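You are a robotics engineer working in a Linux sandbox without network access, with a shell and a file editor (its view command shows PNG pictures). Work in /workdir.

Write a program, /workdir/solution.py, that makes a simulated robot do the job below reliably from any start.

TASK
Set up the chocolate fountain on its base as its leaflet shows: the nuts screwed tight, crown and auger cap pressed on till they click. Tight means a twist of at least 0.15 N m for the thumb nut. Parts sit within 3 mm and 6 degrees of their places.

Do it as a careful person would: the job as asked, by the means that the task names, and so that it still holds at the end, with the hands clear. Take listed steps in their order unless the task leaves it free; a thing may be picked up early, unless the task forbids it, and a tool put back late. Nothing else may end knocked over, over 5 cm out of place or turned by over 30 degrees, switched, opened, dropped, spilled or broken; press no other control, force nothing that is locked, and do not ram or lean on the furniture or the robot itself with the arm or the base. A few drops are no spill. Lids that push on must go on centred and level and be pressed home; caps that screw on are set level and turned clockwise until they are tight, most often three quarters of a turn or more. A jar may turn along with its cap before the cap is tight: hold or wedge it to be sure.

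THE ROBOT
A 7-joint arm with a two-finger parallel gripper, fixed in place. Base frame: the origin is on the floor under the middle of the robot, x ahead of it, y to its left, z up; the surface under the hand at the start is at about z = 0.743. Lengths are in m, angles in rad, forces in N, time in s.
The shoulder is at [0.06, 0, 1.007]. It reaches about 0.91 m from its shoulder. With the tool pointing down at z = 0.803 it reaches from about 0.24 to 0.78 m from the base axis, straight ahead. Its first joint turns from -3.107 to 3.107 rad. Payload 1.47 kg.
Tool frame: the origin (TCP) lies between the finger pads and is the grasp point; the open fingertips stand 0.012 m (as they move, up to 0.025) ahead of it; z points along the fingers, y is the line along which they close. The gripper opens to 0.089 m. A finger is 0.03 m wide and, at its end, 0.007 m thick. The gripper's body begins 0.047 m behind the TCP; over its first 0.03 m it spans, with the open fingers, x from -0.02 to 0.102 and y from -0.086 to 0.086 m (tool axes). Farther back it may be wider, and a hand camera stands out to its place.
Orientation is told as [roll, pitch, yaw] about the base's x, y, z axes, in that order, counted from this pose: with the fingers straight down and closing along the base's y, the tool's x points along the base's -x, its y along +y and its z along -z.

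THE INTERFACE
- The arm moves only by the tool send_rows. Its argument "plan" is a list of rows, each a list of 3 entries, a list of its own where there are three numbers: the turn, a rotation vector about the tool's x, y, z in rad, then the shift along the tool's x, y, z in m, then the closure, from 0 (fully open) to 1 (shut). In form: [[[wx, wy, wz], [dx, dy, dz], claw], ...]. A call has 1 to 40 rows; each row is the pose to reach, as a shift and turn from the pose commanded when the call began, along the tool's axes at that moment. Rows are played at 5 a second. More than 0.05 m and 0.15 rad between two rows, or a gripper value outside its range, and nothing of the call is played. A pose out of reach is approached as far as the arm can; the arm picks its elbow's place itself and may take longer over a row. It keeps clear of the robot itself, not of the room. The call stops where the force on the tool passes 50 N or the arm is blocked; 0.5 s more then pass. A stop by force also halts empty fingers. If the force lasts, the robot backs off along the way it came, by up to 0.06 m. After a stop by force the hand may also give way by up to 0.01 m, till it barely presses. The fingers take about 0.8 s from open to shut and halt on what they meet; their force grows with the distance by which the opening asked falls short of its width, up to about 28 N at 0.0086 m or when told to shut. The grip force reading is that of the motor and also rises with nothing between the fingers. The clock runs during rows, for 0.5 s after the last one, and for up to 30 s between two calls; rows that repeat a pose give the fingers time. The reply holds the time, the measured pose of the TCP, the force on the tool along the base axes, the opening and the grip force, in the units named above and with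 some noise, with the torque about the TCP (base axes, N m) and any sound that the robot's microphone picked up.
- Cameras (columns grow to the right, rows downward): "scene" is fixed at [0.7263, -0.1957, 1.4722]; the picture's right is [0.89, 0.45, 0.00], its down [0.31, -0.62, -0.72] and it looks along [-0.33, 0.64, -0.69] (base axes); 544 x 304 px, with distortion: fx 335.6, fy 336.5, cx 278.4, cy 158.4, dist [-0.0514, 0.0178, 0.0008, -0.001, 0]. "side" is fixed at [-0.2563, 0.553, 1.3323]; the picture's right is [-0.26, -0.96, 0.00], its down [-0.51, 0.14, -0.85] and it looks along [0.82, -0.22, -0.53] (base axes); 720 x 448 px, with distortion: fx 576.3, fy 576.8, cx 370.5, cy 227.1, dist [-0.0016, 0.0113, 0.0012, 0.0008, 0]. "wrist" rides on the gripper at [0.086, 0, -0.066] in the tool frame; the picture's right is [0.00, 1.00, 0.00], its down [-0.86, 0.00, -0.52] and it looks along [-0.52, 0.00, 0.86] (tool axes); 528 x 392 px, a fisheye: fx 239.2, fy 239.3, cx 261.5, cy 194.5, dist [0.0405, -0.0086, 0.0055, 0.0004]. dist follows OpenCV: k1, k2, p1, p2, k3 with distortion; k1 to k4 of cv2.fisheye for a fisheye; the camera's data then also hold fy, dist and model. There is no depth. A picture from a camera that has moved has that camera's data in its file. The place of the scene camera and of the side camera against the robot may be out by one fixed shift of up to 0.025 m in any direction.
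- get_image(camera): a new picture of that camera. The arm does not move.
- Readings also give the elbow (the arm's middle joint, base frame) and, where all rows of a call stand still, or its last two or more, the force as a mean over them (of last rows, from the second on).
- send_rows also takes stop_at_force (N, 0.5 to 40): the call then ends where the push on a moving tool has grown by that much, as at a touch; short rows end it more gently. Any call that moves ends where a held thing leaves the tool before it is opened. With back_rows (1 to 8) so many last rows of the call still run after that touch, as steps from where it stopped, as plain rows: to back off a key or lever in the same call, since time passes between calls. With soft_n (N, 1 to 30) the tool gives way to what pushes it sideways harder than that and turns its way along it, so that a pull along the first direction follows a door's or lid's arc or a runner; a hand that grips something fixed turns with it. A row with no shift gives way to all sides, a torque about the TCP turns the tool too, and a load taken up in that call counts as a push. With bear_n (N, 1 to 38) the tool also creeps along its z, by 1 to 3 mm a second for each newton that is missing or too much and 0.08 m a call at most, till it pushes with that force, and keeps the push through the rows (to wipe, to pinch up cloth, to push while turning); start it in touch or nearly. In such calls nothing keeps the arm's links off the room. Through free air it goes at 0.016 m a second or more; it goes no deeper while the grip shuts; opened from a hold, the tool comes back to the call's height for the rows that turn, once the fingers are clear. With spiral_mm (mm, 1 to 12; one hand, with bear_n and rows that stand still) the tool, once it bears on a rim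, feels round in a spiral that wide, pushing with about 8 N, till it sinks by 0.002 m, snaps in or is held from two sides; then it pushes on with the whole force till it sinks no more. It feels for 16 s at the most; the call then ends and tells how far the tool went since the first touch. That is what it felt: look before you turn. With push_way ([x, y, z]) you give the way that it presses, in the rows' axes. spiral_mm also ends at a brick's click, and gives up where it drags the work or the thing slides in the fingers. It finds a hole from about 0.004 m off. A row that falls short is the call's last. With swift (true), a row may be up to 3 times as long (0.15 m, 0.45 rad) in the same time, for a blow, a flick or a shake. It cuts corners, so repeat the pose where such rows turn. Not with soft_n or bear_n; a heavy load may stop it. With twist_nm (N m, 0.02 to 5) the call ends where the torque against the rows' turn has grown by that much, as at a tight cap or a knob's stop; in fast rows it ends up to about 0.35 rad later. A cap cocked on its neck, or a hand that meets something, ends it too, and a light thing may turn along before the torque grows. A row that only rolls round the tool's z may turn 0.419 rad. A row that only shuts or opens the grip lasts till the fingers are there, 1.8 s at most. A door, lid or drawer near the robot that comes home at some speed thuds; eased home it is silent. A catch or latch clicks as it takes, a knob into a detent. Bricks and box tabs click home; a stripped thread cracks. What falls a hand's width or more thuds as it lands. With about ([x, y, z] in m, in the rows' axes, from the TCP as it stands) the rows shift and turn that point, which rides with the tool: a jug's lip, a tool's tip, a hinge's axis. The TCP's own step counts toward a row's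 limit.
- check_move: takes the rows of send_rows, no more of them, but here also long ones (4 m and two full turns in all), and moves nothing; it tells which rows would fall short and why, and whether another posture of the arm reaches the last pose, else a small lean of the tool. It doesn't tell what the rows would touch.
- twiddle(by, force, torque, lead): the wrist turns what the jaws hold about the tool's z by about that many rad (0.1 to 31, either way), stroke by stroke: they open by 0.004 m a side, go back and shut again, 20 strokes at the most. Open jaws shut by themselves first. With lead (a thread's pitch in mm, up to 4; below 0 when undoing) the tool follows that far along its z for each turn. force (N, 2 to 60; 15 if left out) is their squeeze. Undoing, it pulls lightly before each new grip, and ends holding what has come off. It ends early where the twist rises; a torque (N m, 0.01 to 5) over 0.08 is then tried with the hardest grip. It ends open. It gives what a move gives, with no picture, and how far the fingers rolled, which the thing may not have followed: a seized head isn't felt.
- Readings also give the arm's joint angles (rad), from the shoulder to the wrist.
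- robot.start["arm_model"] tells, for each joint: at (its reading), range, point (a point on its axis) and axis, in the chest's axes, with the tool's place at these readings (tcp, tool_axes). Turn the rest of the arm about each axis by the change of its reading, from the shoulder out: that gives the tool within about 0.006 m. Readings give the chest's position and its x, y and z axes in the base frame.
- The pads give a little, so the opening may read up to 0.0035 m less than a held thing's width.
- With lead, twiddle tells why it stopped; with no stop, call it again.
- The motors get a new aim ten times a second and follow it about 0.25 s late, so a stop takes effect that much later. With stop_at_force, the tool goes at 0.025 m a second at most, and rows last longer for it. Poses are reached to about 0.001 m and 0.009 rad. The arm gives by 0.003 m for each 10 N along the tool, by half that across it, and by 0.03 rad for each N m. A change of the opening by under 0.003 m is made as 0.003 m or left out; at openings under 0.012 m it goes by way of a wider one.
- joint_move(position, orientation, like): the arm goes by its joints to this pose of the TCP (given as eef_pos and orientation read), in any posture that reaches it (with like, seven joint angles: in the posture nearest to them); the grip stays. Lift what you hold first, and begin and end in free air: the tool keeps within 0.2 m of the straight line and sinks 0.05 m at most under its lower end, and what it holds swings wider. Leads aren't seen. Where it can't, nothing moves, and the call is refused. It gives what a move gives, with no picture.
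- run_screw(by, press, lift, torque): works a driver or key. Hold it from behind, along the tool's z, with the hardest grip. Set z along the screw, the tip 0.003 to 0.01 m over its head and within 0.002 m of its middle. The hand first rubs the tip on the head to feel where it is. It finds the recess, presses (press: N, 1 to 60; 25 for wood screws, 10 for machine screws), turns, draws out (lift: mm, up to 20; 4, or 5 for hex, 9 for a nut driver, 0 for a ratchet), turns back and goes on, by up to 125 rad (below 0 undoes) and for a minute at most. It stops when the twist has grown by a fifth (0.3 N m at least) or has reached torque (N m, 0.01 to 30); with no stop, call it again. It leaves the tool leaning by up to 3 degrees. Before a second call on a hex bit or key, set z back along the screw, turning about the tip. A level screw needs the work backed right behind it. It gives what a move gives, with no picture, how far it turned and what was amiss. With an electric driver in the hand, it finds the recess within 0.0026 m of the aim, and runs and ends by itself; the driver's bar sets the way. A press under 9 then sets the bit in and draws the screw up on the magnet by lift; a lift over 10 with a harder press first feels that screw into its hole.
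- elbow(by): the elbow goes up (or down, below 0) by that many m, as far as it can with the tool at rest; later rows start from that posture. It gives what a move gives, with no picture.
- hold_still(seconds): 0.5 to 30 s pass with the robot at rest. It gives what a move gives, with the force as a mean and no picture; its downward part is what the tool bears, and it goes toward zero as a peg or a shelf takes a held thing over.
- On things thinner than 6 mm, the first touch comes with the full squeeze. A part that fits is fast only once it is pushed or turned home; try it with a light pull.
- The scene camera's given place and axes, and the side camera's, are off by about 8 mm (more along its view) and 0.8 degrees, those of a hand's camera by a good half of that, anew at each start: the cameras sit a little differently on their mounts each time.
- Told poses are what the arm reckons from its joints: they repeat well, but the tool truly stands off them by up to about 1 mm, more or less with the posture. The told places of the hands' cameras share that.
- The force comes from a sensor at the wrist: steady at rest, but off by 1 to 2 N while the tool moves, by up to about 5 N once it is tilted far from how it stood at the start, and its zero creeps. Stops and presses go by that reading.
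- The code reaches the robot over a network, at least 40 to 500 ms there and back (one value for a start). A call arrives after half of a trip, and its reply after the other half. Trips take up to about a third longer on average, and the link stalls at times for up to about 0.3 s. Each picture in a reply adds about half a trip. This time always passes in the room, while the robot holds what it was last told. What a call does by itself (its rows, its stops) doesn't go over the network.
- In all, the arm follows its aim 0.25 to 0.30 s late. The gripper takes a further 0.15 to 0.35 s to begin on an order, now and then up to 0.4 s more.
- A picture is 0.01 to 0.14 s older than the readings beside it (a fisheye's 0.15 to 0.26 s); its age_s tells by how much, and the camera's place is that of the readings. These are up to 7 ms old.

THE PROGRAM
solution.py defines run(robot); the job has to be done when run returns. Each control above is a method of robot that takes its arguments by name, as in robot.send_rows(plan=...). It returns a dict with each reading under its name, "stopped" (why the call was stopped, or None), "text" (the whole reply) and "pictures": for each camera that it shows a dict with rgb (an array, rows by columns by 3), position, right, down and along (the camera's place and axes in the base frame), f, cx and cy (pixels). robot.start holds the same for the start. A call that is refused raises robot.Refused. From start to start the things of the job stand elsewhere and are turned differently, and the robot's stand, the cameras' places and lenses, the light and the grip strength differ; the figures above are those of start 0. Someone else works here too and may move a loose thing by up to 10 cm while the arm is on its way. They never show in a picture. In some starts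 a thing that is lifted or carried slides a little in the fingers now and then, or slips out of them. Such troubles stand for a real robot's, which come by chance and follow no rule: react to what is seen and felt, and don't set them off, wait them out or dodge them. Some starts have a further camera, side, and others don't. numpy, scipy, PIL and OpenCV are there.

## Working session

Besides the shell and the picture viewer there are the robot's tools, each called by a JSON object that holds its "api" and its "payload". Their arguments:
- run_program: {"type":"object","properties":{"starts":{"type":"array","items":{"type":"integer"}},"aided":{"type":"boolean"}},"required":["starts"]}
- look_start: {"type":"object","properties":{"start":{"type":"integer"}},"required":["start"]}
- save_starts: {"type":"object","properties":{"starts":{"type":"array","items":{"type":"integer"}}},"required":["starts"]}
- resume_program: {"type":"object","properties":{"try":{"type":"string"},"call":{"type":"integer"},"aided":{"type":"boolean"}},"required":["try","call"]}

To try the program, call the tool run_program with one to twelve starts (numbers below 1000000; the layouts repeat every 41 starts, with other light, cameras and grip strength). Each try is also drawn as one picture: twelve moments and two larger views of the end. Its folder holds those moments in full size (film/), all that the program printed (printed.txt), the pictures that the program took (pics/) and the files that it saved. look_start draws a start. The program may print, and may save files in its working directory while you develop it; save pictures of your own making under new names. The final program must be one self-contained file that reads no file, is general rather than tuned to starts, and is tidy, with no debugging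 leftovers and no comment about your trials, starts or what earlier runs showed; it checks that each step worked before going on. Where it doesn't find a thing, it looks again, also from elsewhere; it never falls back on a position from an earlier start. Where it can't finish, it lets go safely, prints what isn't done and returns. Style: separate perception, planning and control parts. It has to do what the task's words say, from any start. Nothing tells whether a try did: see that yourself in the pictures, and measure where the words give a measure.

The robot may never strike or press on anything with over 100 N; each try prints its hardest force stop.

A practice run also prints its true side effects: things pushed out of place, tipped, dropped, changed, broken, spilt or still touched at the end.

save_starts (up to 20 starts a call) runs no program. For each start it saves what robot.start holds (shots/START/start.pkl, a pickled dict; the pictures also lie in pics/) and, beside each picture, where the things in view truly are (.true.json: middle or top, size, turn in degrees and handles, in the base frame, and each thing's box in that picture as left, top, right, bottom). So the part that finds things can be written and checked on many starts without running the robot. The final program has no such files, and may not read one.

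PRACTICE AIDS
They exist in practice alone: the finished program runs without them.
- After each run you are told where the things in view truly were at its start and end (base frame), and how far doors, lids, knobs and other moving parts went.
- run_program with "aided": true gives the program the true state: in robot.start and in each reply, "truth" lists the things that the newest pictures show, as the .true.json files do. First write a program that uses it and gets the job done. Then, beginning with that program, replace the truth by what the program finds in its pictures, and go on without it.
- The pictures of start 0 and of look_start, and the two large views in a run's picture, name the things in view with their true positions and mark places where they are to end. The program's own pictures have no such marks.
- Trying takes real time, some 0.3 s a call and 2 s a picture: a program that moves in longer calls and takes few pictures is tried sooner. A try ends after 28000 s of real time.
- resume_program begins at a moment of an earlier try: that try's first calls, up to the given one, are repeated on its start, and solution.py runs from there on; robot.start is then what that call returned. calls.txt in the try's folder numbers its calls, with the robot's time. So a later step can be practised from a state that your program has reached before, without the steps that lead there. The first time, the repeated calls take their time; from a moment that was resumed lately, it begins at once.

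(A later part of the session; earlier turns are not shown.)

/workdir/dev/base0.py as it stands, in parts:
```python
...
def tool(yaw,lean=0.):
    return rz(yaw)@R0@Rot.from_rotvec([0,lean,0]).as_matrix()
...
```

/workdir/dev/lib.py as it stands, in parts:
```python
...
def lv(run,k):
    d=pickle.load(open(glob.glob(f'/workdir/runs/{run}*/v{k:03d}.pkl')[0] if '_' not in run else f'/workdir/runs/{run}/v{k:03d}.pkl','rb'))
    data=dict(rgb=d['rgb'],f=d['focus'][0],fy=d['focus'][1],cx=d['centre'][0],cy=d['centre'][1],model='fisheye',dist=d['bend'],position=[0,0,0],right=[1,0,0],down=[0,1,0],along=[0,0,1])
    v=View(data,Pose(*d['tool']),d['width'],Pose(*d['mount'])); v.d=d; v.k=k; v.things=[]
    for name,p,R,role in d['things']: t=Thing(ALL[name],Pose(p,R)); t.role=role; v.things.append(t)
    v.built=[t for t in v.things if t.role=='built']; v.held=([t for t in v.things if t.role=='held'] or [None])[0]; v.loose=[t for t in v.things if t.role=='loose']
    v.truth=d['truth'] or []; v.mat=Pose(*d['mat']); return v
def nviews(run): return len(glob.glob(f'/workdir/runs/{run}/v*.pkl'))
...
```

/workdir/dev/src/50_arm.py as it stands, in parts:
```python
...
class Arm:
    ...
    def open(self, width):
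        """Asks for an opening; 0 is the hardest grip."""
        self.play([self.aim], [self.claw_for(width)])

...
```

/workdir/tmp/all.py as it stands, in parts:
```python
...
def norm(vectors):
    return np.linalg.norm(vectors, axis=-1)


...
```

```bash
cd /workdir && W=170 dev/L 025_start0 | tail -n +151 | grep -v -E 'refit|fit_held|lower_to' | head -60; dev/L 025_start0 111 118; dev/L 025_start0 172 180;  dev/L 025_start0 212 233
```

```text
 408 976.4 = fit_fountain <base [513.8 445.7 814.6] t0.0 y-18.5 s0.46> -> <base [513.8 445.9 814.2] t0.0 y-18.5 s0.46> 0.5277
 419 993.4 > screw_down seat[560.9 430.2 818.2] -0.1396 -0.9076
 519 1277.8 > tighten [..] [0.5609, 0.4302, 0.8182]
 533 1298.8 < tighten True [0.09, 0.09, 0.08, 0.21, 0.12, 0.27, 0.29, 0.21, 0.27, 0.17, 0.14, 0.17] cpu0
 535 1302.4 < screw_down cpu1
 535 1302.4 > release 0.0250
 537 1304.9 > sits <thumb nut [561.7 428.5 819. ] t3.8 s0.56> seat[560.9 430.2 818.2] 0.0020
 539 1306.3 = fit_fountain <base [513.8 445.9 814.2] t0.0 y-18.5 s0.53> -> <base [513.8 445.3 814.3] t0.0 y-18.6 s0.53> 0.5140
 539 1306.3 = fit_seated <thumb nut [561.7 428.5 819. ] t3.8 s0.56> -> <thumb nut [560.3 429.5 818.9] t2.4 s0.48> 0.4837
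 539 1306.3 < sits True cpu0
 539 1306.3 < fit_nut <thumb nut [560.9 429.4 818.3] t0.0 s0.48> cpu2
 539 1306.3 > fit_screen crumb screen
 539 1306.3 > turn_base_back
 539 1306.3 > turn_base 1.0878 [0.5365, 0.4492, 0.8145]
 539 1306.3 TROUBLE travel the hand cannot get there
 539 1306.3 TROUBLE turn_base the hand cannot get there
 539 1306.3 TROUBLE turn_base_back the hand cannot get there
 539 1306.3 TROUBLE fit_screen the hand cannot get there
 539 1306.3 > recover
 541 1310.4 < recover cpu0
 541 1310.4 > survey [crumb screen largest tier large tier small tier smallest tier crown auger cap]
 558 1341.9 = fit_fountain <base [513.8 445.3 814.3] t0.0 y-18.6 s0.51> -> <base [513.4 445.6 814.6] t0.0 y-18.0 s0.51> 0.6413
 558 1341.9 < survey [<base [513.4 445.6 814.6] t0.0 y-18.0 s0.51> <shaft seal [513.4 445.6 814.6] t0.0 s0.85> <auger [513.4 445.6 824.6] t0.0 y167.0 s0.61> <tower [513
 558 1341.9 > fit_screen crumb screen
 558 1341.9 > turn_base_back
 558 1341.9 > turn_base 1.0771 [0.5365, 0.4492, 0.8145]
 564 1368.9 TROUBLE turn_base the place is hidden
 564 1368.9 TROUBLE turn_base_back the place is hidden
 564 1368.9 TROUBLE fit_screen the place is hidden
 564 1368.9 > recover
 566 1372.1 < recover cpu0
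 566 1372.1 > survey [crumb screen largest tier large tier small tier smallest tier crown auger cap]
 584 1402.8 = fit_fountain <base [502.9 411.3 814.6] t0.0 y43.7 s0.51> -> <base [503.9 408.3 814.6] t0.0 y39.2 s0.51> 0.5850
 584 1402.8 < survey [<base [503.9 408.3 814.6] t0.0 y39.2 s0.51> <shaft seal [503.9 408.3 814.6] t0.0 s0.85> <auger [503.9 408.3 824.6] t0.0 y-135.9 s0.61> <tower [503
 584 1402.8 > fit_screen crumb screen
 584 1402.8 > turn_base_back
 584 1402.8 > turn_base 0.0794 [0.5365, 0.4492, 0.8145]
 590 1426.0 TROUBLE turn_base the place is hidden
 590 1426.0 TROUBLE turn_base_back the place is hidden
 590 1426.0 TROUBLE fit_screen the place is hidden
 590 1426.0 > recover
 592 1429.7 < recover cpu0
 592 1429.7 > survey [crumb screen largest tier large tier small tier smallest tier crown auger cap]
 610 1462.3 = fit_fountain <base [506. 410.2 814.6] t0.0 y43.7 s0.51> -> <base [506. 408.8 814.7] t0.0 y41.0 s0.51> 0.5971
 610 1462.3 < survey [<base [506. 408.8 814.7] t0.0 y41.0 s0.51> <shaft seal [506. 408.8 814.7] t0.0 s0.85> <auger [506. 408.8 824.7] t0.0 y-134.1 s0.61> <tower [506
 610 1462.3 > fit_screen crumb screen
 610 1462.3 > turn_base_back
 610 1462.3 > turn_base 0.0479 [0.5365, 0.4492, 0.8145]
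 616 1486.0 TROUBLE turn_base the place is hidden
 616 1486.0 TROUBLE turn_base_back the place is hidden
 616 1486.0 TROUBLE fit_screen the place is hidden
 616 1486.0 > recover
 618 1489.5 < recover cpu0
 618 1489.5 > survey [crumb screen largest tier large tier small tier smallest tier crown auger cap]
 636 1522.1 = fit_fountain <base [507.2 409.9 814.7] t0.0 y43.7 s0.51> -> <base [506.6 408.6 814.6] t0.0 y41.8 s0.51> 0.5829
 636 1522.1 < survey [<base [506.6 408.6 814.6] t0.0 y41.8 s0.51> <shaft seal [506.6 408.6 814.6] t0.0 s0.85> <auger [506.6 408.6 824.6] t0.0 y-133.3 s0.61> <tower [506
 636 1522.1 > fit_screen crumb screen
 636 1522.1 > turn_base_back
 636 1522.1 > turn_base 0.0340 [0.5365, 0.4492, 0.8145]
 642 1545.6 TROUBLE turn_base the place is hidden
 111 219.9 . send 3 [536. 448.9 977.3] F [-0.3 -0.3 -0.2] T0.01 h-136.3 w 25.6 g 28 q [0.1 1.5 0.9]
 111 219.9 < bring cpu0
 111 219.9 > lower_to seat[536.3 449.2 824.8] 0.0030 0.0100
 112 221.9 . send 8 {'stop_at_force': 4.0} [536.1 448.8 968.6] F [ 0.3 -0.2 0.5] T0.02 h-136.3 w 25.6 g 27 q [0.1 1.5 0.9] stopped in row 6: the force on the tool changed by as much as was asked;
 112 221.9 < lower_to h 11.4 cpu0
 112 221.9 > feel_square seat[536.3 449.2 824.8]
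 113 223.1 . send 2 [536.1 449. 968.6] F [-0.3 -0.5 3.1] T0.01 h-136.3 w 25.6 g 28 q [0.1 1.5 0.9]
 114 228.4 . send 22 {'twist_nm': 0.12} [535.6 449.6 965.4] F [ 0.2 -0.3 -0.3] T0.02 h175.7 w 25.6 g 28 q [-0.1 1.4 1.1]
 115 229.7 . send 40 {'twist_nm': 0.12} [535.7 449.6 965.6] F [ 0.1 -0.4 0.1] T0.01 h178.2 w 25.6 g 28 q [-0.1 1.4 1.1] stopped in row 3: the torque grew by the amount asked; the commanded pose
 116 232.6 . send 17 {'twist_nm': 0.12} [535.7 450.2 965.9] F [ 0. -0.3 -0.6] T0.01 h159.5 w 25.6 g 28 q [-0.2 1.3 1.2] stopped in row 11: the torque grew by the amount asked; the commanded pos
 117 234.4 . send 5 [535.8 449.7 966.4] F [ 0. -0.2 -0.7] T0.01 h168.7 w 25.6 g 28 q [-0.1 1.3 1.1]
 117 234.4 < feel_square cpu0
 117 234.4 > lower_to seat[536.3 449.2 824.8] -0.0020 0.0050
 118 236.4 . send 6 {'stop_at_force': 4.0} [536.1 449.8 957.7] F [-0.2 -0.5 0.5] T0.02 h168.7 w 25.6 g 28 q [-0.1 1.4 1.1] stopped in row 6: the force on the tool changed by as much as was aske
 118 236.4 < lower_to h 0.5 cpu0
 118 236.4 > release
 172 336.6 . send 8 {'stop_at_force': 4.0} [476.9 466.9 856.2] F [ 0.7 -0.9 0.5] T0.03 h-17.0 w 21.6 g 28 q [0.1 1.6 0.9] stopped in row 7: the force on the tool changed by as much as was asked; 
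 172 336.6 < lower_to h 6.0 cpu0
 172 336.6 > screw_down seat[488.4 463.8 818.6] 0.9076 -0.9076
 173 339.2 . send 9 {'twist_nm': 0.2} [484.6 475.5 856.2] F [ 0.2 -0.9 0.1] T-0.02 h-68.8 w 21.2 g 28 q [-0. 1.1 1.4]
 174 343.1 . send 11 [478.5 455.5 856. ] F [ 0.4 -0.4 0.1] T0.03 h35.1 w 22.0 g 28 q [0.3 1.9 0.5]
 175 347.0 . send 15 {'twist_nm': 0.2} [484.8 475.8 855.9] F [2.4 1.4 0.1] T0.06 h-69.1 w 22.0 g 28 q [-0. 1.1 1.4]
 176 351.0 . send 11 [478.9 455.9 855.9] F [-0.3 -0.4 -0.2] T0.04 h35.0 w 21.6 g 28 q [0.4 1.9 0.5]
 177 354.9 . send 15 {'twist_nm': 0.2} [484.7 475.4 855.7] F [ 0.3 -0.9 0.5] T0.00 h-68.8 w 21.6 g 28 q [-0. 1.1 1.4]
 178 358.7 . send 11 [478.5 455.8 855.7] F [-0.1 -0.7 0.6] T0.02 h35.0 w 22.0 g 28 q [0.3 1.9 0.5]
 179 362.6 . send 15 {'twist_nm': 0.2} [484.8 475.3 855.6] F [2.9 0.8 0.1] T0.06 h-69.0 w 22.0 g 28 q [-0. 1.1 1.4]
 180 366.4 . send 11 [478.7 455.9 855.9] F [-0.3 -1. 0.8] T0.03 h34.9 w 21.6 g 29 q [0.3 1.9 0.5]
 212 490.5 . send 11 [477.8 455.5 851.7] F [-0.5 -0.5 0.1] T0.00 h35.0 w 22.0 g 28 q [0.2 1.9 0.5]
 213 494.4 . send 15 {'twist_nm': 0.2} [484.5 476. 851.8] F [2.5 0.7 0.8] T0.07 h-69.0 w 22.0 g 28 q [-0.2 1.1 1.4]
 214 498.2 . send 11 [478.2 455.4 851.3] F [ 0. -0.6 -0.1] T0.02 h35.1 w 21.6 g 27 q [0.2 1.9 0.5]
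 215 501.6 . send 15 {'twist_nm': 0.2} [477.4 471.1 851.3] F [-0.8 -0.5 0.1] T-0.14 h-33.0 w 21.2 g 28 q [-0.1 1.5 1. ] stopped in row 11: the torque grew by the amount asked; the commanded pos
 216 504.6 . send 9 [477.8 455.5 850.4] F [ 0. -0.1 -0.1] T0.01 h35.6 w 27.6 g 0 q [0.2 1.9 0.5]
 216 504.6 > tighten [..] [0.4884, 0.4638, 0.8186]
 217 506.4 . hold 0 [477.9 455.5 850.3] F [-0.1 -0.2 0.2] T0.01 h35.6 w 27.6 g 0 q [0.2 1.9 0.5]
 218 507.9 . send 1 [478. 455.3 850.3] F [ 0.6 -0.8 0.2] T0.08 h35.6 w 21.6 g 27 q [0.2 1.9 0.5]
 219 509.4 . send 3 [478.2 456.2 850.3] F [ 1.6 -1.4 0.2] T0.01 h32.4 w 21.6 g 28 q [0.2 1.9 0.5]
 220 510.8 . send 3 [477.5 456.8 850.3] F [ 2.5 -1.1 0.1] T0.05 h29.5 w 21.2 g 28 q [0.2 1.9 0.5]
 221 512.3 . send 3 [477.3 457.4 850.3] F [ 2. -1.8 0. ] T0.20 h26.8 w 21.2 g 28 q [0.2 1.9 0.5]
 222 513.8 . send 3 [476.6 457.8 850.3] F [ 3. -0.5 -0.2] T0.27 h23.7 w 21.6 g 28 q [0.1 1.9 0.5]
 223 515.3 . send 3 [476.4 458.6 850.2] F [ 2. -1.3 -0.1] T0.26 h21.0 w 21.6 g 28 q [0.1 1.9 0.5]
 224 516.8 . send 3 [476.1 459.1 850.2] F [ 2.1 -1.5 0.1] T0.24 h17.7 w 22.0 g 28 q [0.1 1.9 0.6]
 225 518.2 . send 3 [475.9 460. 850.2] F [ 1.6 -1.6 0.3] T0.18 h15.0 w 22.0 g 28 q [0.1 1.9 0.6]
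 226 519.6 . send 3 [475.7 460.5 850.2] F [ 1.7 -2.7 0.8] T0.16 h11.7 w 22.0 g 28 q [0.1 1.8 0.6]
 227 521.1 . send 3 [475.2 461.4 850.2] F [ 1.2 -2.5 0.3] T0.18 h8.8 w 22.0 g 28 q [0. 1.8 0.6]
 228 522.6 . send 3 [475. 461.9 850.2] F [ 1. -2.1 0.5] T0.09 h5.6 w 22.0 g 28 q [0. 1.8 0.6]
 229 524.0 . send 3 [474.8 462.7 850.3] F [ 0.8 -1.9 -0.1] T0.04 h2.7 w 21.6 g 28 q [0. 1.8 0.7]
 230 525.5 . send 3 [474.5 463.4 850.1] F [-1.9 -0.5 0.1] T0.09 h-0.3 w 21.6 g 28 q [0. 1.8 0.7]
 230 525.5 < tighten True [0.03, 0.07, 0.22, 0.28, 0.27, 0.26, 0.19, 0.19, 0.2, 0.11, 0.06, 0.09] cpu0
 231 527.3 . send 1 [474.5 463.3 850. ] F [ 0.2 0.3 -0.2] T-0.02 h-0.4 w 27.6 g 0 q [0. 1.8 0.7]
 232 529.0 . send 4 [475.3 467.3 851.6] F [0.1 0.4 0.4] T-0.02 h-16.6 w 27.6 g 0 q [-0. 1.7 0.8]
 232 529.0 < screw_down cpu0
 232 529.0 > release 0.0250
 233 530.0 . send 1 [475.1 467.4 851. ] F [-0.1 -0.1 0.2] T0.00 h-16.5 w 27.6 g 0 q [-0. 1.7 0.8]
```

```bash
cd /workdir && for r in 025_start11 025_start7; do n=$(grep '> feel_square' runs/$r/log.txt | awk '{print $1}'); dev/L $r $n $((n+7)) | grep -E '^ *[0-9]+ [0-9.]+ \. '; n=$(grep '> screw_down' runs/$r/log.txt | awk '{print $1}'); dev/L $r $((n-1)) 999 | grep -E '^ *[0-9]+ [0-9.]+ (\. |<)' | awk 'NR<8 || NR>38'; done
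```

```text
 81 132.5 . send 8 {'stop_at_force': 4.0} [675.5 313. 969.8] F [ 0.1 -0.2 0.4] T0.02 h-154.9 w 25.5 g 28 q [-0.1 1.3 1. ] stopped in row 6: the force on the tool changed by as much as was ask
 82 133.5 . send 2 [675.5 313. 969.8] F [-0.5 -0.5 2.7] T0.03 h-154.9 w 25.5 g 28 q [-0.1 1.3 1. ]
 83 138.6 . send 22 {'twist_nm': 0.12} [675. 314.2 968.9] F [ 0. -0.4 2.9] T-0.01 h157.1 w 25.5 g 28 q [-0.3 1.1 1.2]
 84 147.1 . send 40 {'twist_nm': 0.12} [675.9 312.3 966.7] F [ 0.1 -0.1 -0.7] T0.01 h-115.2 w 25.5 g 28 q [0.1 1.2 1.1] stopped in row 40: the torque grew by the amount asked; the commanded pose 
 85 149.7 . send 17 {'twist_nm': 0.12} [675.5 312.7 967.2] F [ 0. -0.1 -0.6] T0.01 h-134.1 w 25.5 g 28 q [0. 1.3 1. ] stopped in row 10: the torque grew by the amount asked; the commanded pose 
 86 151.3 . send 5 [675.8 312.7 967.2] F [ 0.1 -0.3 -0.7] T0.02 h-124.1 w 25.5 g 28 q [0.1 1.3 1.1]
 87 153.0 . send 6 {'stop_at_force': 4.0} [676. 313.1 959. ] F [-0.1 0. 0.6] T0.01 h-124.1 w 25.5 g 28 q [0.1 1.3 1. ] stopped in row 5: the force on the tool changed by as much as was asked;
 88 154.2 . send 1 [676. 313.1 958.9] F [-0.2 0. 0.1] T0.00 h-124.1 w 35.2 g 0 q [0.1 1.3 1. ]
 139 244.7 . send 3 [615.7 331.4 870.5] F [ 0.4 -0.4 -0.4] T0.01 h-23.0 w 22.0 g 28 q [0.2 1.6 0.9]
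 139 244.7 < bring cpu0
 140 246.7 . send 8 {'stop_at_force': 4.0} [617. 331.6 857.2] F [ 0.9 -0.4 0.1] T0.00 h-23.0 w 21.6 g 28 q [0.2 1.6 0.9] stopped in row 7: the force on the tool changed by as much as was asked; 
 140 246.7 < lower_to h 6.2 cpu0
 141 249.2 . send 9 {'twist_nm': 0.2} [623.7 338.3 857.1] F [ 1.6 0. -0.5] T0.00 h-67.0 w 21.6 g 28 q [0.1 1.1 1.3]
 142 252.6 . send 10 [616.7 321.2 856.4] F [-0.1 -0.8 -0.1] T0.02 h20.7 w 21.6 g 28 q [0.5 1.8 0.6]
 143 255.8 . send 13 {'twist_nm': 0.2} [623.9 338.5 856.3] F [ 2.9 -0.3 -0.5] T0.06 h-67.2 w 21.6 g 28 q [0.1 1.1 1.3]
 175 367.3 . send 13 {'twist_nm': 0.2} [622.8 339. 852.1] F [ 4.8 -0.1 -0.2] T0.08 h-66.9 w 21.6 g 28 q [0.1 1.1 1.3]
 176 371.1 . send 10 [615. 320.8 852. ] F [ 0.6 -2.7 0.3] T-0.01 h20.9 w 21.1 g 28 q [0.5 1.8 0.5]
 177 374.4 . send 13 {'twist_nm': 0.2} [622.7 339.2 852. ] F [ 3.5 0.1 -0.1] T0.05 h-66.9 w 21.1 g 28 q [0.1 1.1 1.3]
 178 377.8 . send 10 [614.4 320.8 851.8] F [-0.3 -2.9 0. ] T-0.01 h20.9 w 21.1 g 28 q [0.5 1.8 0.5]
 179 381.1 . send 13 {'twist_nm': 0.2} [622.5 339.3 851.3] F [ 3. 0.6 -0.3] T0.10 h-67.1 w 21.1 g 28 q [0.1 1.1 1.3]
 180 384.8 . send 10 [615. 320.7 851.2] F [ 0.7 -2.8 -0.2] T0.00 h20.6 w 21.1 g 28 q [0.5 1.8 0.5]
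 181 388.0 . send 13 {'twist_nm': 0.2} [622.5 339. 851. ] F [ 4.4 0. -0.3] T0.03 h-67.0 w 21.1 g 28 q [0.1 1.1 1.3]
 182 391.4 . send 10 [614.4 320.6 850.8] F [-0.2 -2.8 0.2] T0.01 h20.8 w 21.6 g 28 q [0.5 1.8 0.5]
 183 394.6 . send 13 {'twist_nm': 0.2} [622.2 339.3 850.7] F [ 4.2 0.2 -0.2] T0.08 h-66.8 w 21.6 g 27 q [0.1 1.1 1.3]
 184 398.3 . send 10 [614.8 320.8 851.1] F [ 0.5 -2.8 0.3] T0.01 h21.1 w 21.6 g 28 q [0.5 1.8 0.5]
 185 401.6 . send 13 {'twist_nm': 0.2} [622.2 338.8 850.9] F [ 3.4 -1.1 -0.2] T0.07 h-66.9 w 21.6 g 28 q [0.1 1.1 1.3]
 186 405.2 . send 10 [614.4 320.7 850.6] F [ 0.6 -2.9 0.9] T0.01 h21.0 w 22.0 g 28 q [0.5 1.8 0.5]
 187 408.4 . send 13 {'twist_nm': 0.2} [622.1 339.1 850.5] F [ 5. 0.2 -0.3] T0.08 h-67.0 w 22.0 g 28 q [0.1 1.1 1.3]
 188 412.3 . send 10 [614.7 320.6 849.8] F [ 1.6 -2.5 0.3] T0.01 h20.5 w 22.0 g 28 q [0.5 1.8 0.5]
 189 415.5 . send 13 {'twist_nm': 0.2} [622. 338.9 849.7] F [ 4.6 -0.3 -0.5] T0.05 h-66.9 w 22.0 g 28 q [0.1 1.1 1.3]
 190 419.4 . send 10 [614.7 320.8 850.4] F [ 2.7 -1.8 0.2] T-0.01 h20.9 w 22.0 g 28 q [0.5 1.8 0.5]
 191 421.5 . send 13 {'twist_nm': 0.2} [613.4 331.2 850. ] F [ 0.3 -1.1 -0.1] T-0.01 h-21.0 w 21.1 g 27 q [0.3 1.6 0.8] stopped in row 8: the torque grew by the amount asked; the commanded pose is
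 192 424.1 . send 8 [616.4 321.9 851.3] F [-0.2 -0.5 -0.5] T0.03 h20.8 w 27.5 g 0 q [0.5 1.8 0.5]
 193 425.7 . hold 0 [616.4 321.9 851.3] F [-0.3 -0.5 -0.3] T0.02 h20.8 w 27.5 g 0 q [0.5 1.8 0.5]
 194 427.0 . send 1 [616.5 321.5 851.3] F [-0.3 -1.5 -0.3] T-0.06 h20.8 w 22.0 g 28 q [0.5 1.8 0.5]
 195 428.2 . send 3 [616.5 322.1 851.4] F [ 2.6 -0.7 -0.3] T0.10 h18.1 w 21.6 g 28 q [0.5 1.8 0.6]
 196 429.5 . send 3 [615.9 322.4 851.1] F [ 2. -2.3 -0.3] T-0.01 h15.0 w 21.6 g 28 q [0.5 1.8 0.6]
 197 430.7 . send 3 [616.1 323.2 851.2] F [ 1.4 -2.8 -0.2] T0.19 h12.1 w 21.1 g 28 q [0.4 1.8 0.6]
 198 432.0 . send 3 [615.6 323.7 851. ] F [ 1.5 -2.4 0.1] T0.12 h9.2 w 21.1 g 28 q [0.4 1.8 0.6]
 199 433.2 . send 3 [616.1 324.7 851.1] F [ 2.3 -3. -0.2] T0.28 h6.4 w 21.6 g 28 q [0.4 1.8 0.6]
 200 434.5 . send 3 [615.4 325. 851.3] F [ 3. -1.5 -0.4] T0.31 h3.4 w 21.6 g 28 q [0.4 1.8 0.6]
 200 434.5 < tighten True [0.1, 0.0, 0.2, 0.13, 0.3, 0.31] cpu0
 201 435.8 . send 1 [615.3 326.1 851.1] F [ 0. -0.6 -0.4] T0.04 h3.3 w 27.5 g 0 q [0.4 1.7 0.6]
 77 137.7 . send 8 {'stop_at_force': 4.0} [ 547.7 -105.9 969.5] F [-0.3 0.1 -0.5] T-0.01 h170.0 w 26.0 g 28 q [-2. 2.2 0.8] stopped in row 5: the force on the tool changed by as much as was 
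 78 138.8 . send 2 [ 547.9 -106. 969.5] F [-1. 0.2 3.3] T-0.01 h170.0 w 26.0 g 28 q [-2. 2.2 0.8]
 79 143.8 . send 22 {'twist_nm': 0.12} [ 549. -105.1 967. ] F [ 0.5 -0.2 -1. ] T-0.03 h122.5 w 26.0 g 28 q [-1.7 2.1 0.9]
 80 146.3 . send 40 {'twist_nm': 0.12} [ 548.3 -105.2 966.9] F [ 0.2 -0.1 -0.8] T-0.02 h140.0 w 26.0 g 28 q [-1.8 2.2 0.8] stopped in row 10: the torque grew by the amount asked; the commanded
 81 148.9 . send 17 {'twist_nm': 0.12} [ 549.1 -105. 966.7] F [ 0.3 -0.3 -0.6] T-0.02 h121.1 w 26.0 g 28 q [-1.7 2.1 0.9] stopped in row 10: the torque grew by the amount asked; the commanded
 82 150.6 . send 5 [ 548.7 -105.4 966.3] F [ 0.2 -0.2 -0.9] T-0.01 h130.6 w 26.0 g 28 q [-1.7 2.1 0.9]
 83 152.2 . send 6 {'stop_at_force': 4.0} [ 548.5 -104.8 958.3] F [ 0.2 -0.4 0.1] T0.01 h130.5 w 26.0 g 28 q [-1.7 2.2 0.8] stopped in row 5: the force on the tool changed by as much as was a
 84 153.5 . send 1 [ 548.5 -104.8 958.3] F [ 0. 0. -0.6] T-0.01 h130.5 w 35.6 g 0 q [-1.7 2.2 0.8]
 145 254.7 . send 3 [ 613. -105.2 866.8] F [-0.2 0.7 0.4] T0.04 h-179.5 w 22.1 g 28 q [-0.6 1.3 1.5]
 146 256.5 . send 7 {'stop_at_force': 4.0} [ 612.5 -105.9 855.9] F [-1.2 0.1 0.1] T0.05 h-179.5 w 22.1 g 28 q [-0.6 1.3 1.5] stopped in row 6: the force on the tool changed by as much as was 
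 146 256.5 < lower_to h 6.2 cpu0
 147 259.0 . send 9 {'twist_nm': 0.2} [ 607.3 -116.4 855.8] F [-3.1 -1.1 -2.2] T0.05 h128.4 w 22.1 g 28 q [-0.7 1.4 1.5]
 148 263.2 . send 11 [607.3 -95.4 856.3] F [-3. 1.5 0.8] T-0.05 h-127.5 w 21.6 g 28 q [-0.5 1.6 1.2]
 149 266.9 . send 15 {'twist_nm': 0.2} [ 607.5 -116.5 856. ] F [-3. 2.2 0.7] T0.03 h128.2 w 21.3 g 28 q [-0.7 1.4 1.5]
 150 270.8 . send 11 [607.3 -94.8 855.8] F [-2. 1.9 0.9] T-0.05 h-127.3 w 22.1 g 28 q [-0.5 1.6 1.2]
 182 393.1 . send 11 [608.3 -94.5 852. ] F [-1.3 2.7 0.1] T-0.01 h-127.5 w 21.3 g 28 q [-0.5 1.6 1.2]
 183 396.8 . send 15 {'twist_nm': 0.2} [ 608.3 -117.7 851.8] F [-3.2 -0.1 0.6] T0.04 h128.3 w 21.3 g 28 q [-0.7 1.4 1.5]
 184 400.6 . send 11 [608.1 -95. 851.9] F [-2.3 2. 0.9] T-0.03 h-127.6 w 22.1 g 28 q [-0.5 1.6 1.2]
 185 404.3 . send 15 {'twist_nm': 0.2} [ 608.2 -117.4 851.9] F [-3.9 0.3 0.8] T0.03 h128.2 w 22.1 g 28 q [-0.7 1.4 1.5]
 186 408.4 . send 11 [607.7 -95.1 851.6] F [-2.5 2.5 1.8] T-0.04 h-127.6 w 21.3 g 28 q [-0.6 1.6 1.2]
 187 412.0 . send 15 {'twist_nm': 0.2} [ 608.1 -116.9 851.6] F [-5.6 1.3 1.9] T0.05 h128.4 w 21.3 g 28 q [-0.7 1.4 1.5]
 188 416.3 . send 11 [608. -94.9 851.6] F [-2.3 2. 1.7] T-0.02 h-127.3 w 22.1 g 28 q [-0.5 1.6 1.2]
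 189 418.6 . send 15 {'twist_nm': 0.2} [ 613.8 -103.5 851.8] F [0.1 1.6 0.6] T-0.14 h-169.1 w 21.3 g 28 q [-0.6 1.3 1.5] stopped in row 7: the torque grew by the amount asked; the commanded pos
 190 421.2 . send 8 [608.4 -95. 849.7] F [0.5 0.5 0.1] T0.01 h-127.2 w 27.6 g 0 q [-0.5 1.6 1.2]
 191 422.9 . hold 0 [608.4 -95. 849.7] F [0.5 0.6 0.2] T0.01 h-127.2 w 27.6 g 0 q [-0.5 1.6 1.2]
 192 424.3 . send 1 [608. -94.7 849.7] F [-0.9 1.2 0.3] T-0.06 h-127.2 w 22.1 g 28 q [-0.5 1.6 1.2]
 193 425.6 . send 3 [608.3 -95.4 849.7] F [-0.7 1.4 1.4] T-0.01 h-130.1 w 22.1 g 27 q [-0.5 1.6 1.2]
 194 426.8 . send 3 [609.1 -95.4 849.8] F [-0.3 0.9 0.3] T0.07 h-133.0 w 21.6 g 28 q [-0.5 1.6 1.2]
 195 428.1 . send 3 [609.9 -95.8 849.7] F [-1.3 2.4 0.8] T0.12 h-136.0 w 21.6 g 28 q [-0.5 1.5 1.2]
 196 429.4 . send 3 [610.2 -96.8 849.6] F [0. 1.4 0.6] T0.12 h-138.8 w 21.3 g 27 q [-0.5 1.5 1.3]
 197 430.7 . send 3 [610.7 -97.5 849.8] F [-1.3 2.2 0.6] T0.19 h-141.6 w 21.3 g 27 q [-0.5 1.5 1.3]
 198 431.9 . send 3 [611.1 -98.2 849.7] F [0.1 1. 0.6] T0.20 h-144.8 w 21.3 g 28 q [-0.5 1.5 1.3]
 199 433.2 . send 3 [611.6 -98.7 849.7] F [0.2 0.5 0.2] T0.29 h-147.8 w 21.3 g 28 q [-0.5 1.5 1.3]
 200 434.5 . send 3 [612. -99.1 849.8] F [0.2 0.6 0.6] T0.33 h-150.7 w 21.6 g 28 q [-0.6 1.4 1.3]
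 200 434.5 < tighten True [-0.0, 0.07, 0.15, 0.12, 0.21, 0.2, 0.28, 0.33] cpu0
 201 436.3 . send 1 [612. -99. 849.8] F [0.3 0.6 0.4] T0.03 h-151.4 w 27.6 g 0 q [-0.6 1.4 1.3]
```

```bash
cd /workdir && dev/L 025_start0 404 424; dev/L 025_start0 321 329; python3 dev/V 025_start0 3 0.9 29 30 52 53 54 55; grep -n 'view 5[0-9]' runs/025_start0/log.txt
```

```text
 404 970.0 view 57
 404 970.0 = fit_held <thumb nut [644.1 377. 781.9] t2.1 s0.59> -> <thumb nut [644.3 376.3 782.2] t2.0 s0.71> 0.7101
 404 970.0 < pick cpu1
 404 970.0 > bring seat[560.9 430. 818.6]
 404 970.0 > travel P[570.2 419.5 868.4]h-49/24
 405 973.6 . send 11 [569.6 419.9 868.3] F [-0.4 -0.1 -0.7] T0.00 h131.5 w 21.6 g 28 q [0.3 1.2 1.2]
 405 973.6 < travel cpu0
 405 973.6 > lower_to seat[560.9 430. 818.6] 0.0190
 405 973.6 < lower_to h 18.9 cpu0
 406 975.0 . send 3 [569.8 419.8 868.4] F [-0.2 -0.2 -0.7] T0.01 h131.5 w 21.6 g 27 q [0.3 1.2 1.2]
 407 976.4 . hold 0 [569.8 419.8 868.4] F [-0.2 -0.2 -0.7] T0.01 h131.5 w 21.6 g 28 q [0.3 1.2 1.2]
 408 976.4 view 58
 408 976.4 = fit_held <thumb nut [560.6 430.2 837.5] t0.1 s0.71> -> <thumb nut [560.6 430.1 837.5] t0.1 s0.56> 0.5558
 408 976.4 = fit_fountain <base [513.8 445.7 814.6] t0.0 y-18.5 s0.46> -> <base [513.8 445.9 814.2] t0.0 y-18.5 s0.46> 0.5277
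 409 978.4 . send 3 [570.6 419.9 868. ] F [-0.2 -0.3 -0.6] T0.01 h131.5 w 21.6 g 28 q [0.2 1.1 1.2]
 409 978.4 < bring cpu0
 409 978.4 > lower_to seat[560.9 430.2 818.2] 0.0040 0.0045
 410 980.2 . send 8 {'stop_at_force': 4.0} [570.5 420.1 862.8] F [-0.6 -0.1 -0.5] T0.02 h131.5 w 21.6 g 28 q [0.2 1.2 1.2] stopped in row 5: the force on the tool changed by as much as was asked; 
 411 981.5 . send 2 [570.6 420.1 866.4] F [-0.3 -0.4 -1. ] T0.00 h131.5 w 21.6 g 28 q [0.2 1.2 1.2]
 412 982.9 . send 3 [571.5 420.2 866.8] F [-0.2 -0.3 -0.7] T-0.01 h131.5 w 21.6 g 28 q [0.2 1.1 1.2]
 413 984.5 . send 7 {'stop_at_force': 4.0} [571.4 420.4 863.4] F [-0.4 -0.3 -0.2] T0.02 h131.5 w 21.6 g 28 q [0.2 1.1 1.2] stopped in row 4: the force on the tool changed by as much as was asked; 
 414 985.7 . send 2 [571.5 420.5 866.7] F [ 0. -0.2 -0.7] T0.02 h131.5 w 21.6 g 28 q [0.2 1.1 1.2]
 415 987.2 . send 3 [569.4 419.6 866.3] F [ 0.1 -0.1 -0.7] T0.02 h131.5 w 21.6 g 28 q [0.2 1.2 1.2]
 416 988.7 . send 7 {'stop_at_force': 4.0} [569.4 420. 862.4] F [ 0. 0.1 -0.4] T-0.01 h131.5 w 21.6 g 28 q [0.2 1.2 1.2] stopped in row 3: the force on the tool changed by as much as was asked;
 417 989.9 . send 2 [569.6 419.1 865.8] F [-0.3 0. -0.8] T0.00 h131.5 w 21.6 g 28 q [0.2 1.2 1.2]
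 418 991.4 . send 3 [569.6 420.5 866.4] F [ 0. -0.1 -0.5] T0.02 h131.5 w 21.6 g 28 q [0.2 1.2 1.2]
 419 993.4 . send 7 {'stop_at_force': 4.0} [569.7 420.4 855.4] F [ 0.2 0.2 -0.2] T-0.01 h131.4 w 21.6 g 28 q [0.2 1.2 1.2] stopped in row 6: the force on the tool changed by as much as was asked;
 419 993.4 < lower_to h 6.4 cpu0
 419 993.4 > screw_down seat[560.9 430.2 818.2] -0.1396 -0.9076
 420 996.0 . send 9 {'twist_nm': 0.2} [565.1 418. 855.3] F [-1.9 -0.4 -0.3] T0.02 h109.7 w 21.6 g 28 q [0.2 1.5 0.9]
 421 999.1 . send 8 [572.6 424.9 855.3] F [ 1.3 2.2 -0.5] T0.00 h153.5 w 22.0 g 28 q [0.3 0.8 1.5]
 422 1001.4 . send 7 {'twist_nm': 0.2} [565.1 418.2 855. ] F [-1.3 2.1 -0.7] T0.02 h109.5 w 22.0 g 28 q [0.2 1.5 0.9]
 423 1004.4 . send 8 [573.3 424.4 855.2] F [ 1.6 2. -0.4] T-0.01 h153.5 w 21.2 g 28 q [0.3 0.8 1.5]
 424 1007.7 . send 7 {'twist_nm': 0.2} [565.1 417.5 855. ] F [-0.1 -0.2 -0.2] T0.01 h109.4 w 21.2 g 28 q [0.2 1.5 0.9]
 321 777.5 view 39
 321 777.5 = fit_fountain <base [536.1 448.5 814.4] t0.0 y43.4 s0.58> -> <base [536.2 448.1 814.5] t0.0 y43.6 s0.58> 0.4590
 321 777.5 = fit_seated <thumb nut [547.7 399.2 819.3] t0.1 s0.43> -> <thumb nut [546.8 399.6 819.2] t4.0 s0.45> 0.4500
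 321 777.5 < sits True cpu0
 321 777.5 < fit_nut <thumb nut [547.9 399.8 818.5] t0.0 s0.45> cpu2
 321 777.5 > fit_nut thumb nut
 321 777.5 > turn_base -1.2217 [0.5219, 0.4355, 0.8145]
 321 777.5 > travel P[604. 346.1 868.2]h34/42 0.0190
 322 784.0 . send 22 [604.3 346.4 868. ] F [-0.4 0.1 -0.3] T-0.01 h-146.1 w 18.8 g 0 q [0.2 1.2 1.3]
 322 784.0 < travel cpu0
 323 787.1 . send 11 {'stop_at_force': 5} [588.7 368.2 838.9] F [-0.6 -0.3 -0.3] T-0.05 h-146.1 w 18.8 g 0 q [0.2 1.2 1.3]
 324 788.7 . send 1 [588.4 369.1 839.2] F [-2. 1.6 0.9] T-0.10 h-146.0 w 4.0 g 26 q [0.2 1.2 1.3]
 325 793.2 . send 18 [502.4 344.9 839.5] F [ 3.6 -0.3 -0.2] T0.24 h172.4 w 4.4 g 27 q [0.3 2.2 0.5]
 326 795.0 . send 1 [502.4 345. 839.6] F [-0.2 -0.1 -0.7] T0.00 h172.3 w 18.8 g 0 q [0.3 2.2 0.5]
 327 797.1 . send 6 [494.3 320.6 868.3] F [-0.4 0.3 -0.5] T-0.02 h172.3 w 18.8 g 0 q [0.3 2.2 0.5]
 327 797.1 TROUBLE turn_base the place is hidden
 327 797.1 TROUBLE fit_nut the place is hidden
 327 797.1 > recover
 328 798.6 . send 1 [494.3 320.8 868.2] F [-0.5 0.1 -0.5] T-0.02 h171.8 w 30.8 g 0 q [0.3 2.2 0.5]
 329 800.5 . send 5 [493.8 320. 928. ] F [-0.5 -0.1 -0.5] T-0.02 h171.8 w 30.8 g 0 q [0.3 2.2 0.6]
 329 800.5 < recover cpu0
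 329 800.5 > survey [thumb nut crumb screen largest tier large tier small tier smallest tier crown auger cap]
 329 800.5 > travel P[282.3 394. 960.9]h96/27 0.0888
631: 380  918.6   view 50
636: 383  923.5   view 51
641: 386  928.1   view 52
646: 389  932.9   view 53
651: 392  939.3   view 54
660: 395  956.0    view 55
666: 398  960.0    view 56
675: 404  970.0    view 57
686: 408  976.4    view 58
829: 539 1306.3    view 59
```

```bash
cd /workdir && python3 - <<'EOF'
exec(open('dev/lib.py').read())
for run in ['025_start7','023_start7']:
    last=None
    for k in range(nviews(run)):
        v=lv(run,k)
        for t in v.truth:
            if t['name']=='fountain crown' and (last is None or norm(np.array(t['centre'])-last)>0.002):
                last=np.array(t['centre']); print(run,k,v.d['call'],last,v.tool.p)
EOF
W=150 dev/L 025_start7 | grep -E 'fit_held|TROUBLE|> pick'
```

```text
025_start7 0 3 [ 0.39 -0.08  0.75] [0.33 0.02 0.96]
025_start7 7 24 [ 0.45 -0.04  0.75] [ 0.33 -0.1   0.8 ]
023_start7 0 6 [ 0.39 -0.08  0.75] [0.33 0.02 0.96]
 18 27.7 > pick <shaft seal [326.7 -93.6 743.4] t2.9 s0.82> seat[ 549.4 -106.6 814.7]
 30 62.7 = fit_held <shaft seal [327.2 -94. 782.6] t1.1 s0.76> -> <shaft seal [328.2 -96.5 779.7] t5.2 s0.54> 0.5410
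 34 68.4 = fit_held <shaft seal [ 549.5 -106.8 844.3] t0.2 s0.54> -> <shaft seal [ 549.5 -106.9 844.2] t0.2 s0.52> 0.5196
 59 107.3 > pick <auger [469.8 33.1 742.8] t0.0 y-88.7 s0.48> seat[ 549.3 -106.5 824.5]
 71 125.7 = fit_held <auger [469.4 32.9 803.1] t0.3 y-90.1 s0.23> -> <auger [469. 32.9 803. ] t0.1 y-90.1 s0.37> 0.3741
 75 134.4 = fit_held <auger [ 550. -106.3 844.5] t0.2 y40.0 s0.37> -> <auger [ 550.2 -106.4 844.5] t0.2 y40.0 s0.49> 0.4932
 87 156.1 > pick <tower [615.5 72.8 742.3] t0.1 y-11.1 s0.52> seat[ 549.8 -106.5 814.9]
 99 175.9 = fit_held <tower [613.7 73.2 782. ] t0.4 y-11.0 s0.50> -> <tower [615. 73.4 781.9] t0.1 y-11.2 s0.47> 0.4671
 103 183.7 = fit_held <tower [ 550.5 -106.3 994.7] t0.2 y0.4 s0.47> -> <tower [ 542.6 -128.9 995.5] t9.2 y-8.9 s0.54> 0.5438
 106 187.1 = fit_held <tower [ 550. -106.9 995.2] t0.1 y0.4 s0.54> -> <tower [ 549.9 -106.8 995.1] t0.1 y0.3 s0.57> 0.5749
 112 203.7 = fit_held <tower [ 549.2 -107.2 839.7] t0.1 y0.1 s0.57> -> <tower [ 549.2 -107.2 839.8] t0.1 y0.3 s0.50> 0.5031
 125 221.2 > pick <thumb nut [ 467.6 -365.9 742.5] t2.3 s0.69> None
 137 239.5 = fit_held <thumb nut [ 468. -366.2 782.2] t2.9 s0.66> -> <thumb nut [ 468.1 -366. 782. ] t2.7 s0.65> 0.6466
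 141 249.2 = fit_held <thumb nut [ 599.4 -107. 837.8] t0.2 s0.65> -> <thumb nut [ 599.5 -107. 837.7] t0.4 s0.31> 0.3116
```

```bash
cd /workdir && dev/L 025_start7 15 26; python3 dev/V 025_start7 3 0.9 5 6 7; grep -n "fountain crown" -o runs/025_start7/printed.txt; ls runs/025_start7
```

```text
 15 23.7 view 4
 15 23.7 > travel P[479.2 125.1 960.9]h-19/27 0.0888
 16 26.5 . send 9 [479. 125.1 960.7] F [ 0.3 -0.7 -1.2] T0.01 h160.9 w 88.9 g 0 q [0.4 2.5 0.6]
 16 26.5 < travel cpu0
 17 27.7 . hold 0 [479. 125. 960.6] F [ 0. -0.8 -1.4] T0.03 h160.9 w 88.9 g 0 q [0.4 2.5 0.6]
 18 27.7 view 5
 18 27.7 < survey [<base [ 549.4 -106.6 814.7] t0.0 y0.3 s0.55> <tower [615.5 72.8 742.3] t0.1 y-11.1 s0.52> <crumb screen [353.9 107.1 742.5] t0.5 s0.55> <smallest tier [ 355. -190.2 743.2] 
 18 27.7 > fit_seal shaft seal
 18 27.7 > pick <shaft seal [326.7 -93.6 743.4] t2.9 s0.82> seat[ 549.4 -106.6 814.7]
 18 27.7 > travel P[327.8 -96.3 842.9]h110/15 0.0350
 19 49.1 . send 25 [327.1 -96.3 842.6] F [-0.6 -0.4 0.1] T-0.03 h-69.9 w 35.1 g 0 q [-0.7 2.7 0.9]
 19 49.1 < travel cpu0
 20 50.3 . hold 0 [327.2 -96.3 842.6] F [-0.5 -0.2 0. ] T-0.02 h-70.0 w 35.1 g 0 q [-0.7 2.7 0.9]
 21 50.3 view 6
 21 50.3 = refit <shaft seal [326.7 -93.6 743.4] t2.9 s0.82> -> <shaft seal [326.6 -93.8 743.4] t0.1 s0.79> True
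 21 50.3 > travel P[327.1 -95.1 798. ]h110/12 0.0350
 22 52.6 . send 6 [326.4 -95. 797.7] F [-0.3 -0.3 -0.1] T-0.02 h-69.9 w 35.1 g 0 q [-0.7 2.8 0.7]
 22 52.6 < travel cpu0
 23 53.8 . hold 0 [326.5 -95. 797.8] F [-0.4 -0.2 0. ] T-0.02 h-69.9 w 35.1 g 0 q [-0.7 2.8 0.7]
 24 53.8 view 7
 24 53.8 = refit <shaft seal [326.6 -93.8 743.4] t0.1 s0.79> -> <shaft seal [326.8 -94. 743.1] t1.0 s0.76> True
 24 53.8 > travel P[326.9 -94.9 797.7]h110/11
 25 55.9 . send 5 [326.6 -95.1 797.9] F [-0.5 -0.2 -0.5] T-0.02 h-69.9 w 35.1 g 0 q [-0.7 2.8 0.7]
 25 55.9 < travel cpu0
 26 58.2 . send 8 {'stop_at_force': 4.0} [326.9 -94.9 772.9] F [-0.7 -0.4 0.1] T-0.03 h-69.9 w 35.1 g 0 q [-0.7 2.8 0.6]
calls.txt
film
film.png
log.txt
pics
printed.txt
solution.py
v000.pkl
v001.pkl
v002.pkl
v003.pkl
v004.pkl
v005.pkl
v006.pkl
v007.pkl
v008.pkl
v009.pkl
v010.pkl
v011.pkl
v012.pkl
v013.pkl
v014.pkl
v015.pkl
v016.pkl
v017.pkl
v018.pkl
v019.pkl
v020.pkl
v021.pkl
v022.pkl
v023.pkl
v024.pkl
v025.pkl
v026.pkl
v027.pkl
```

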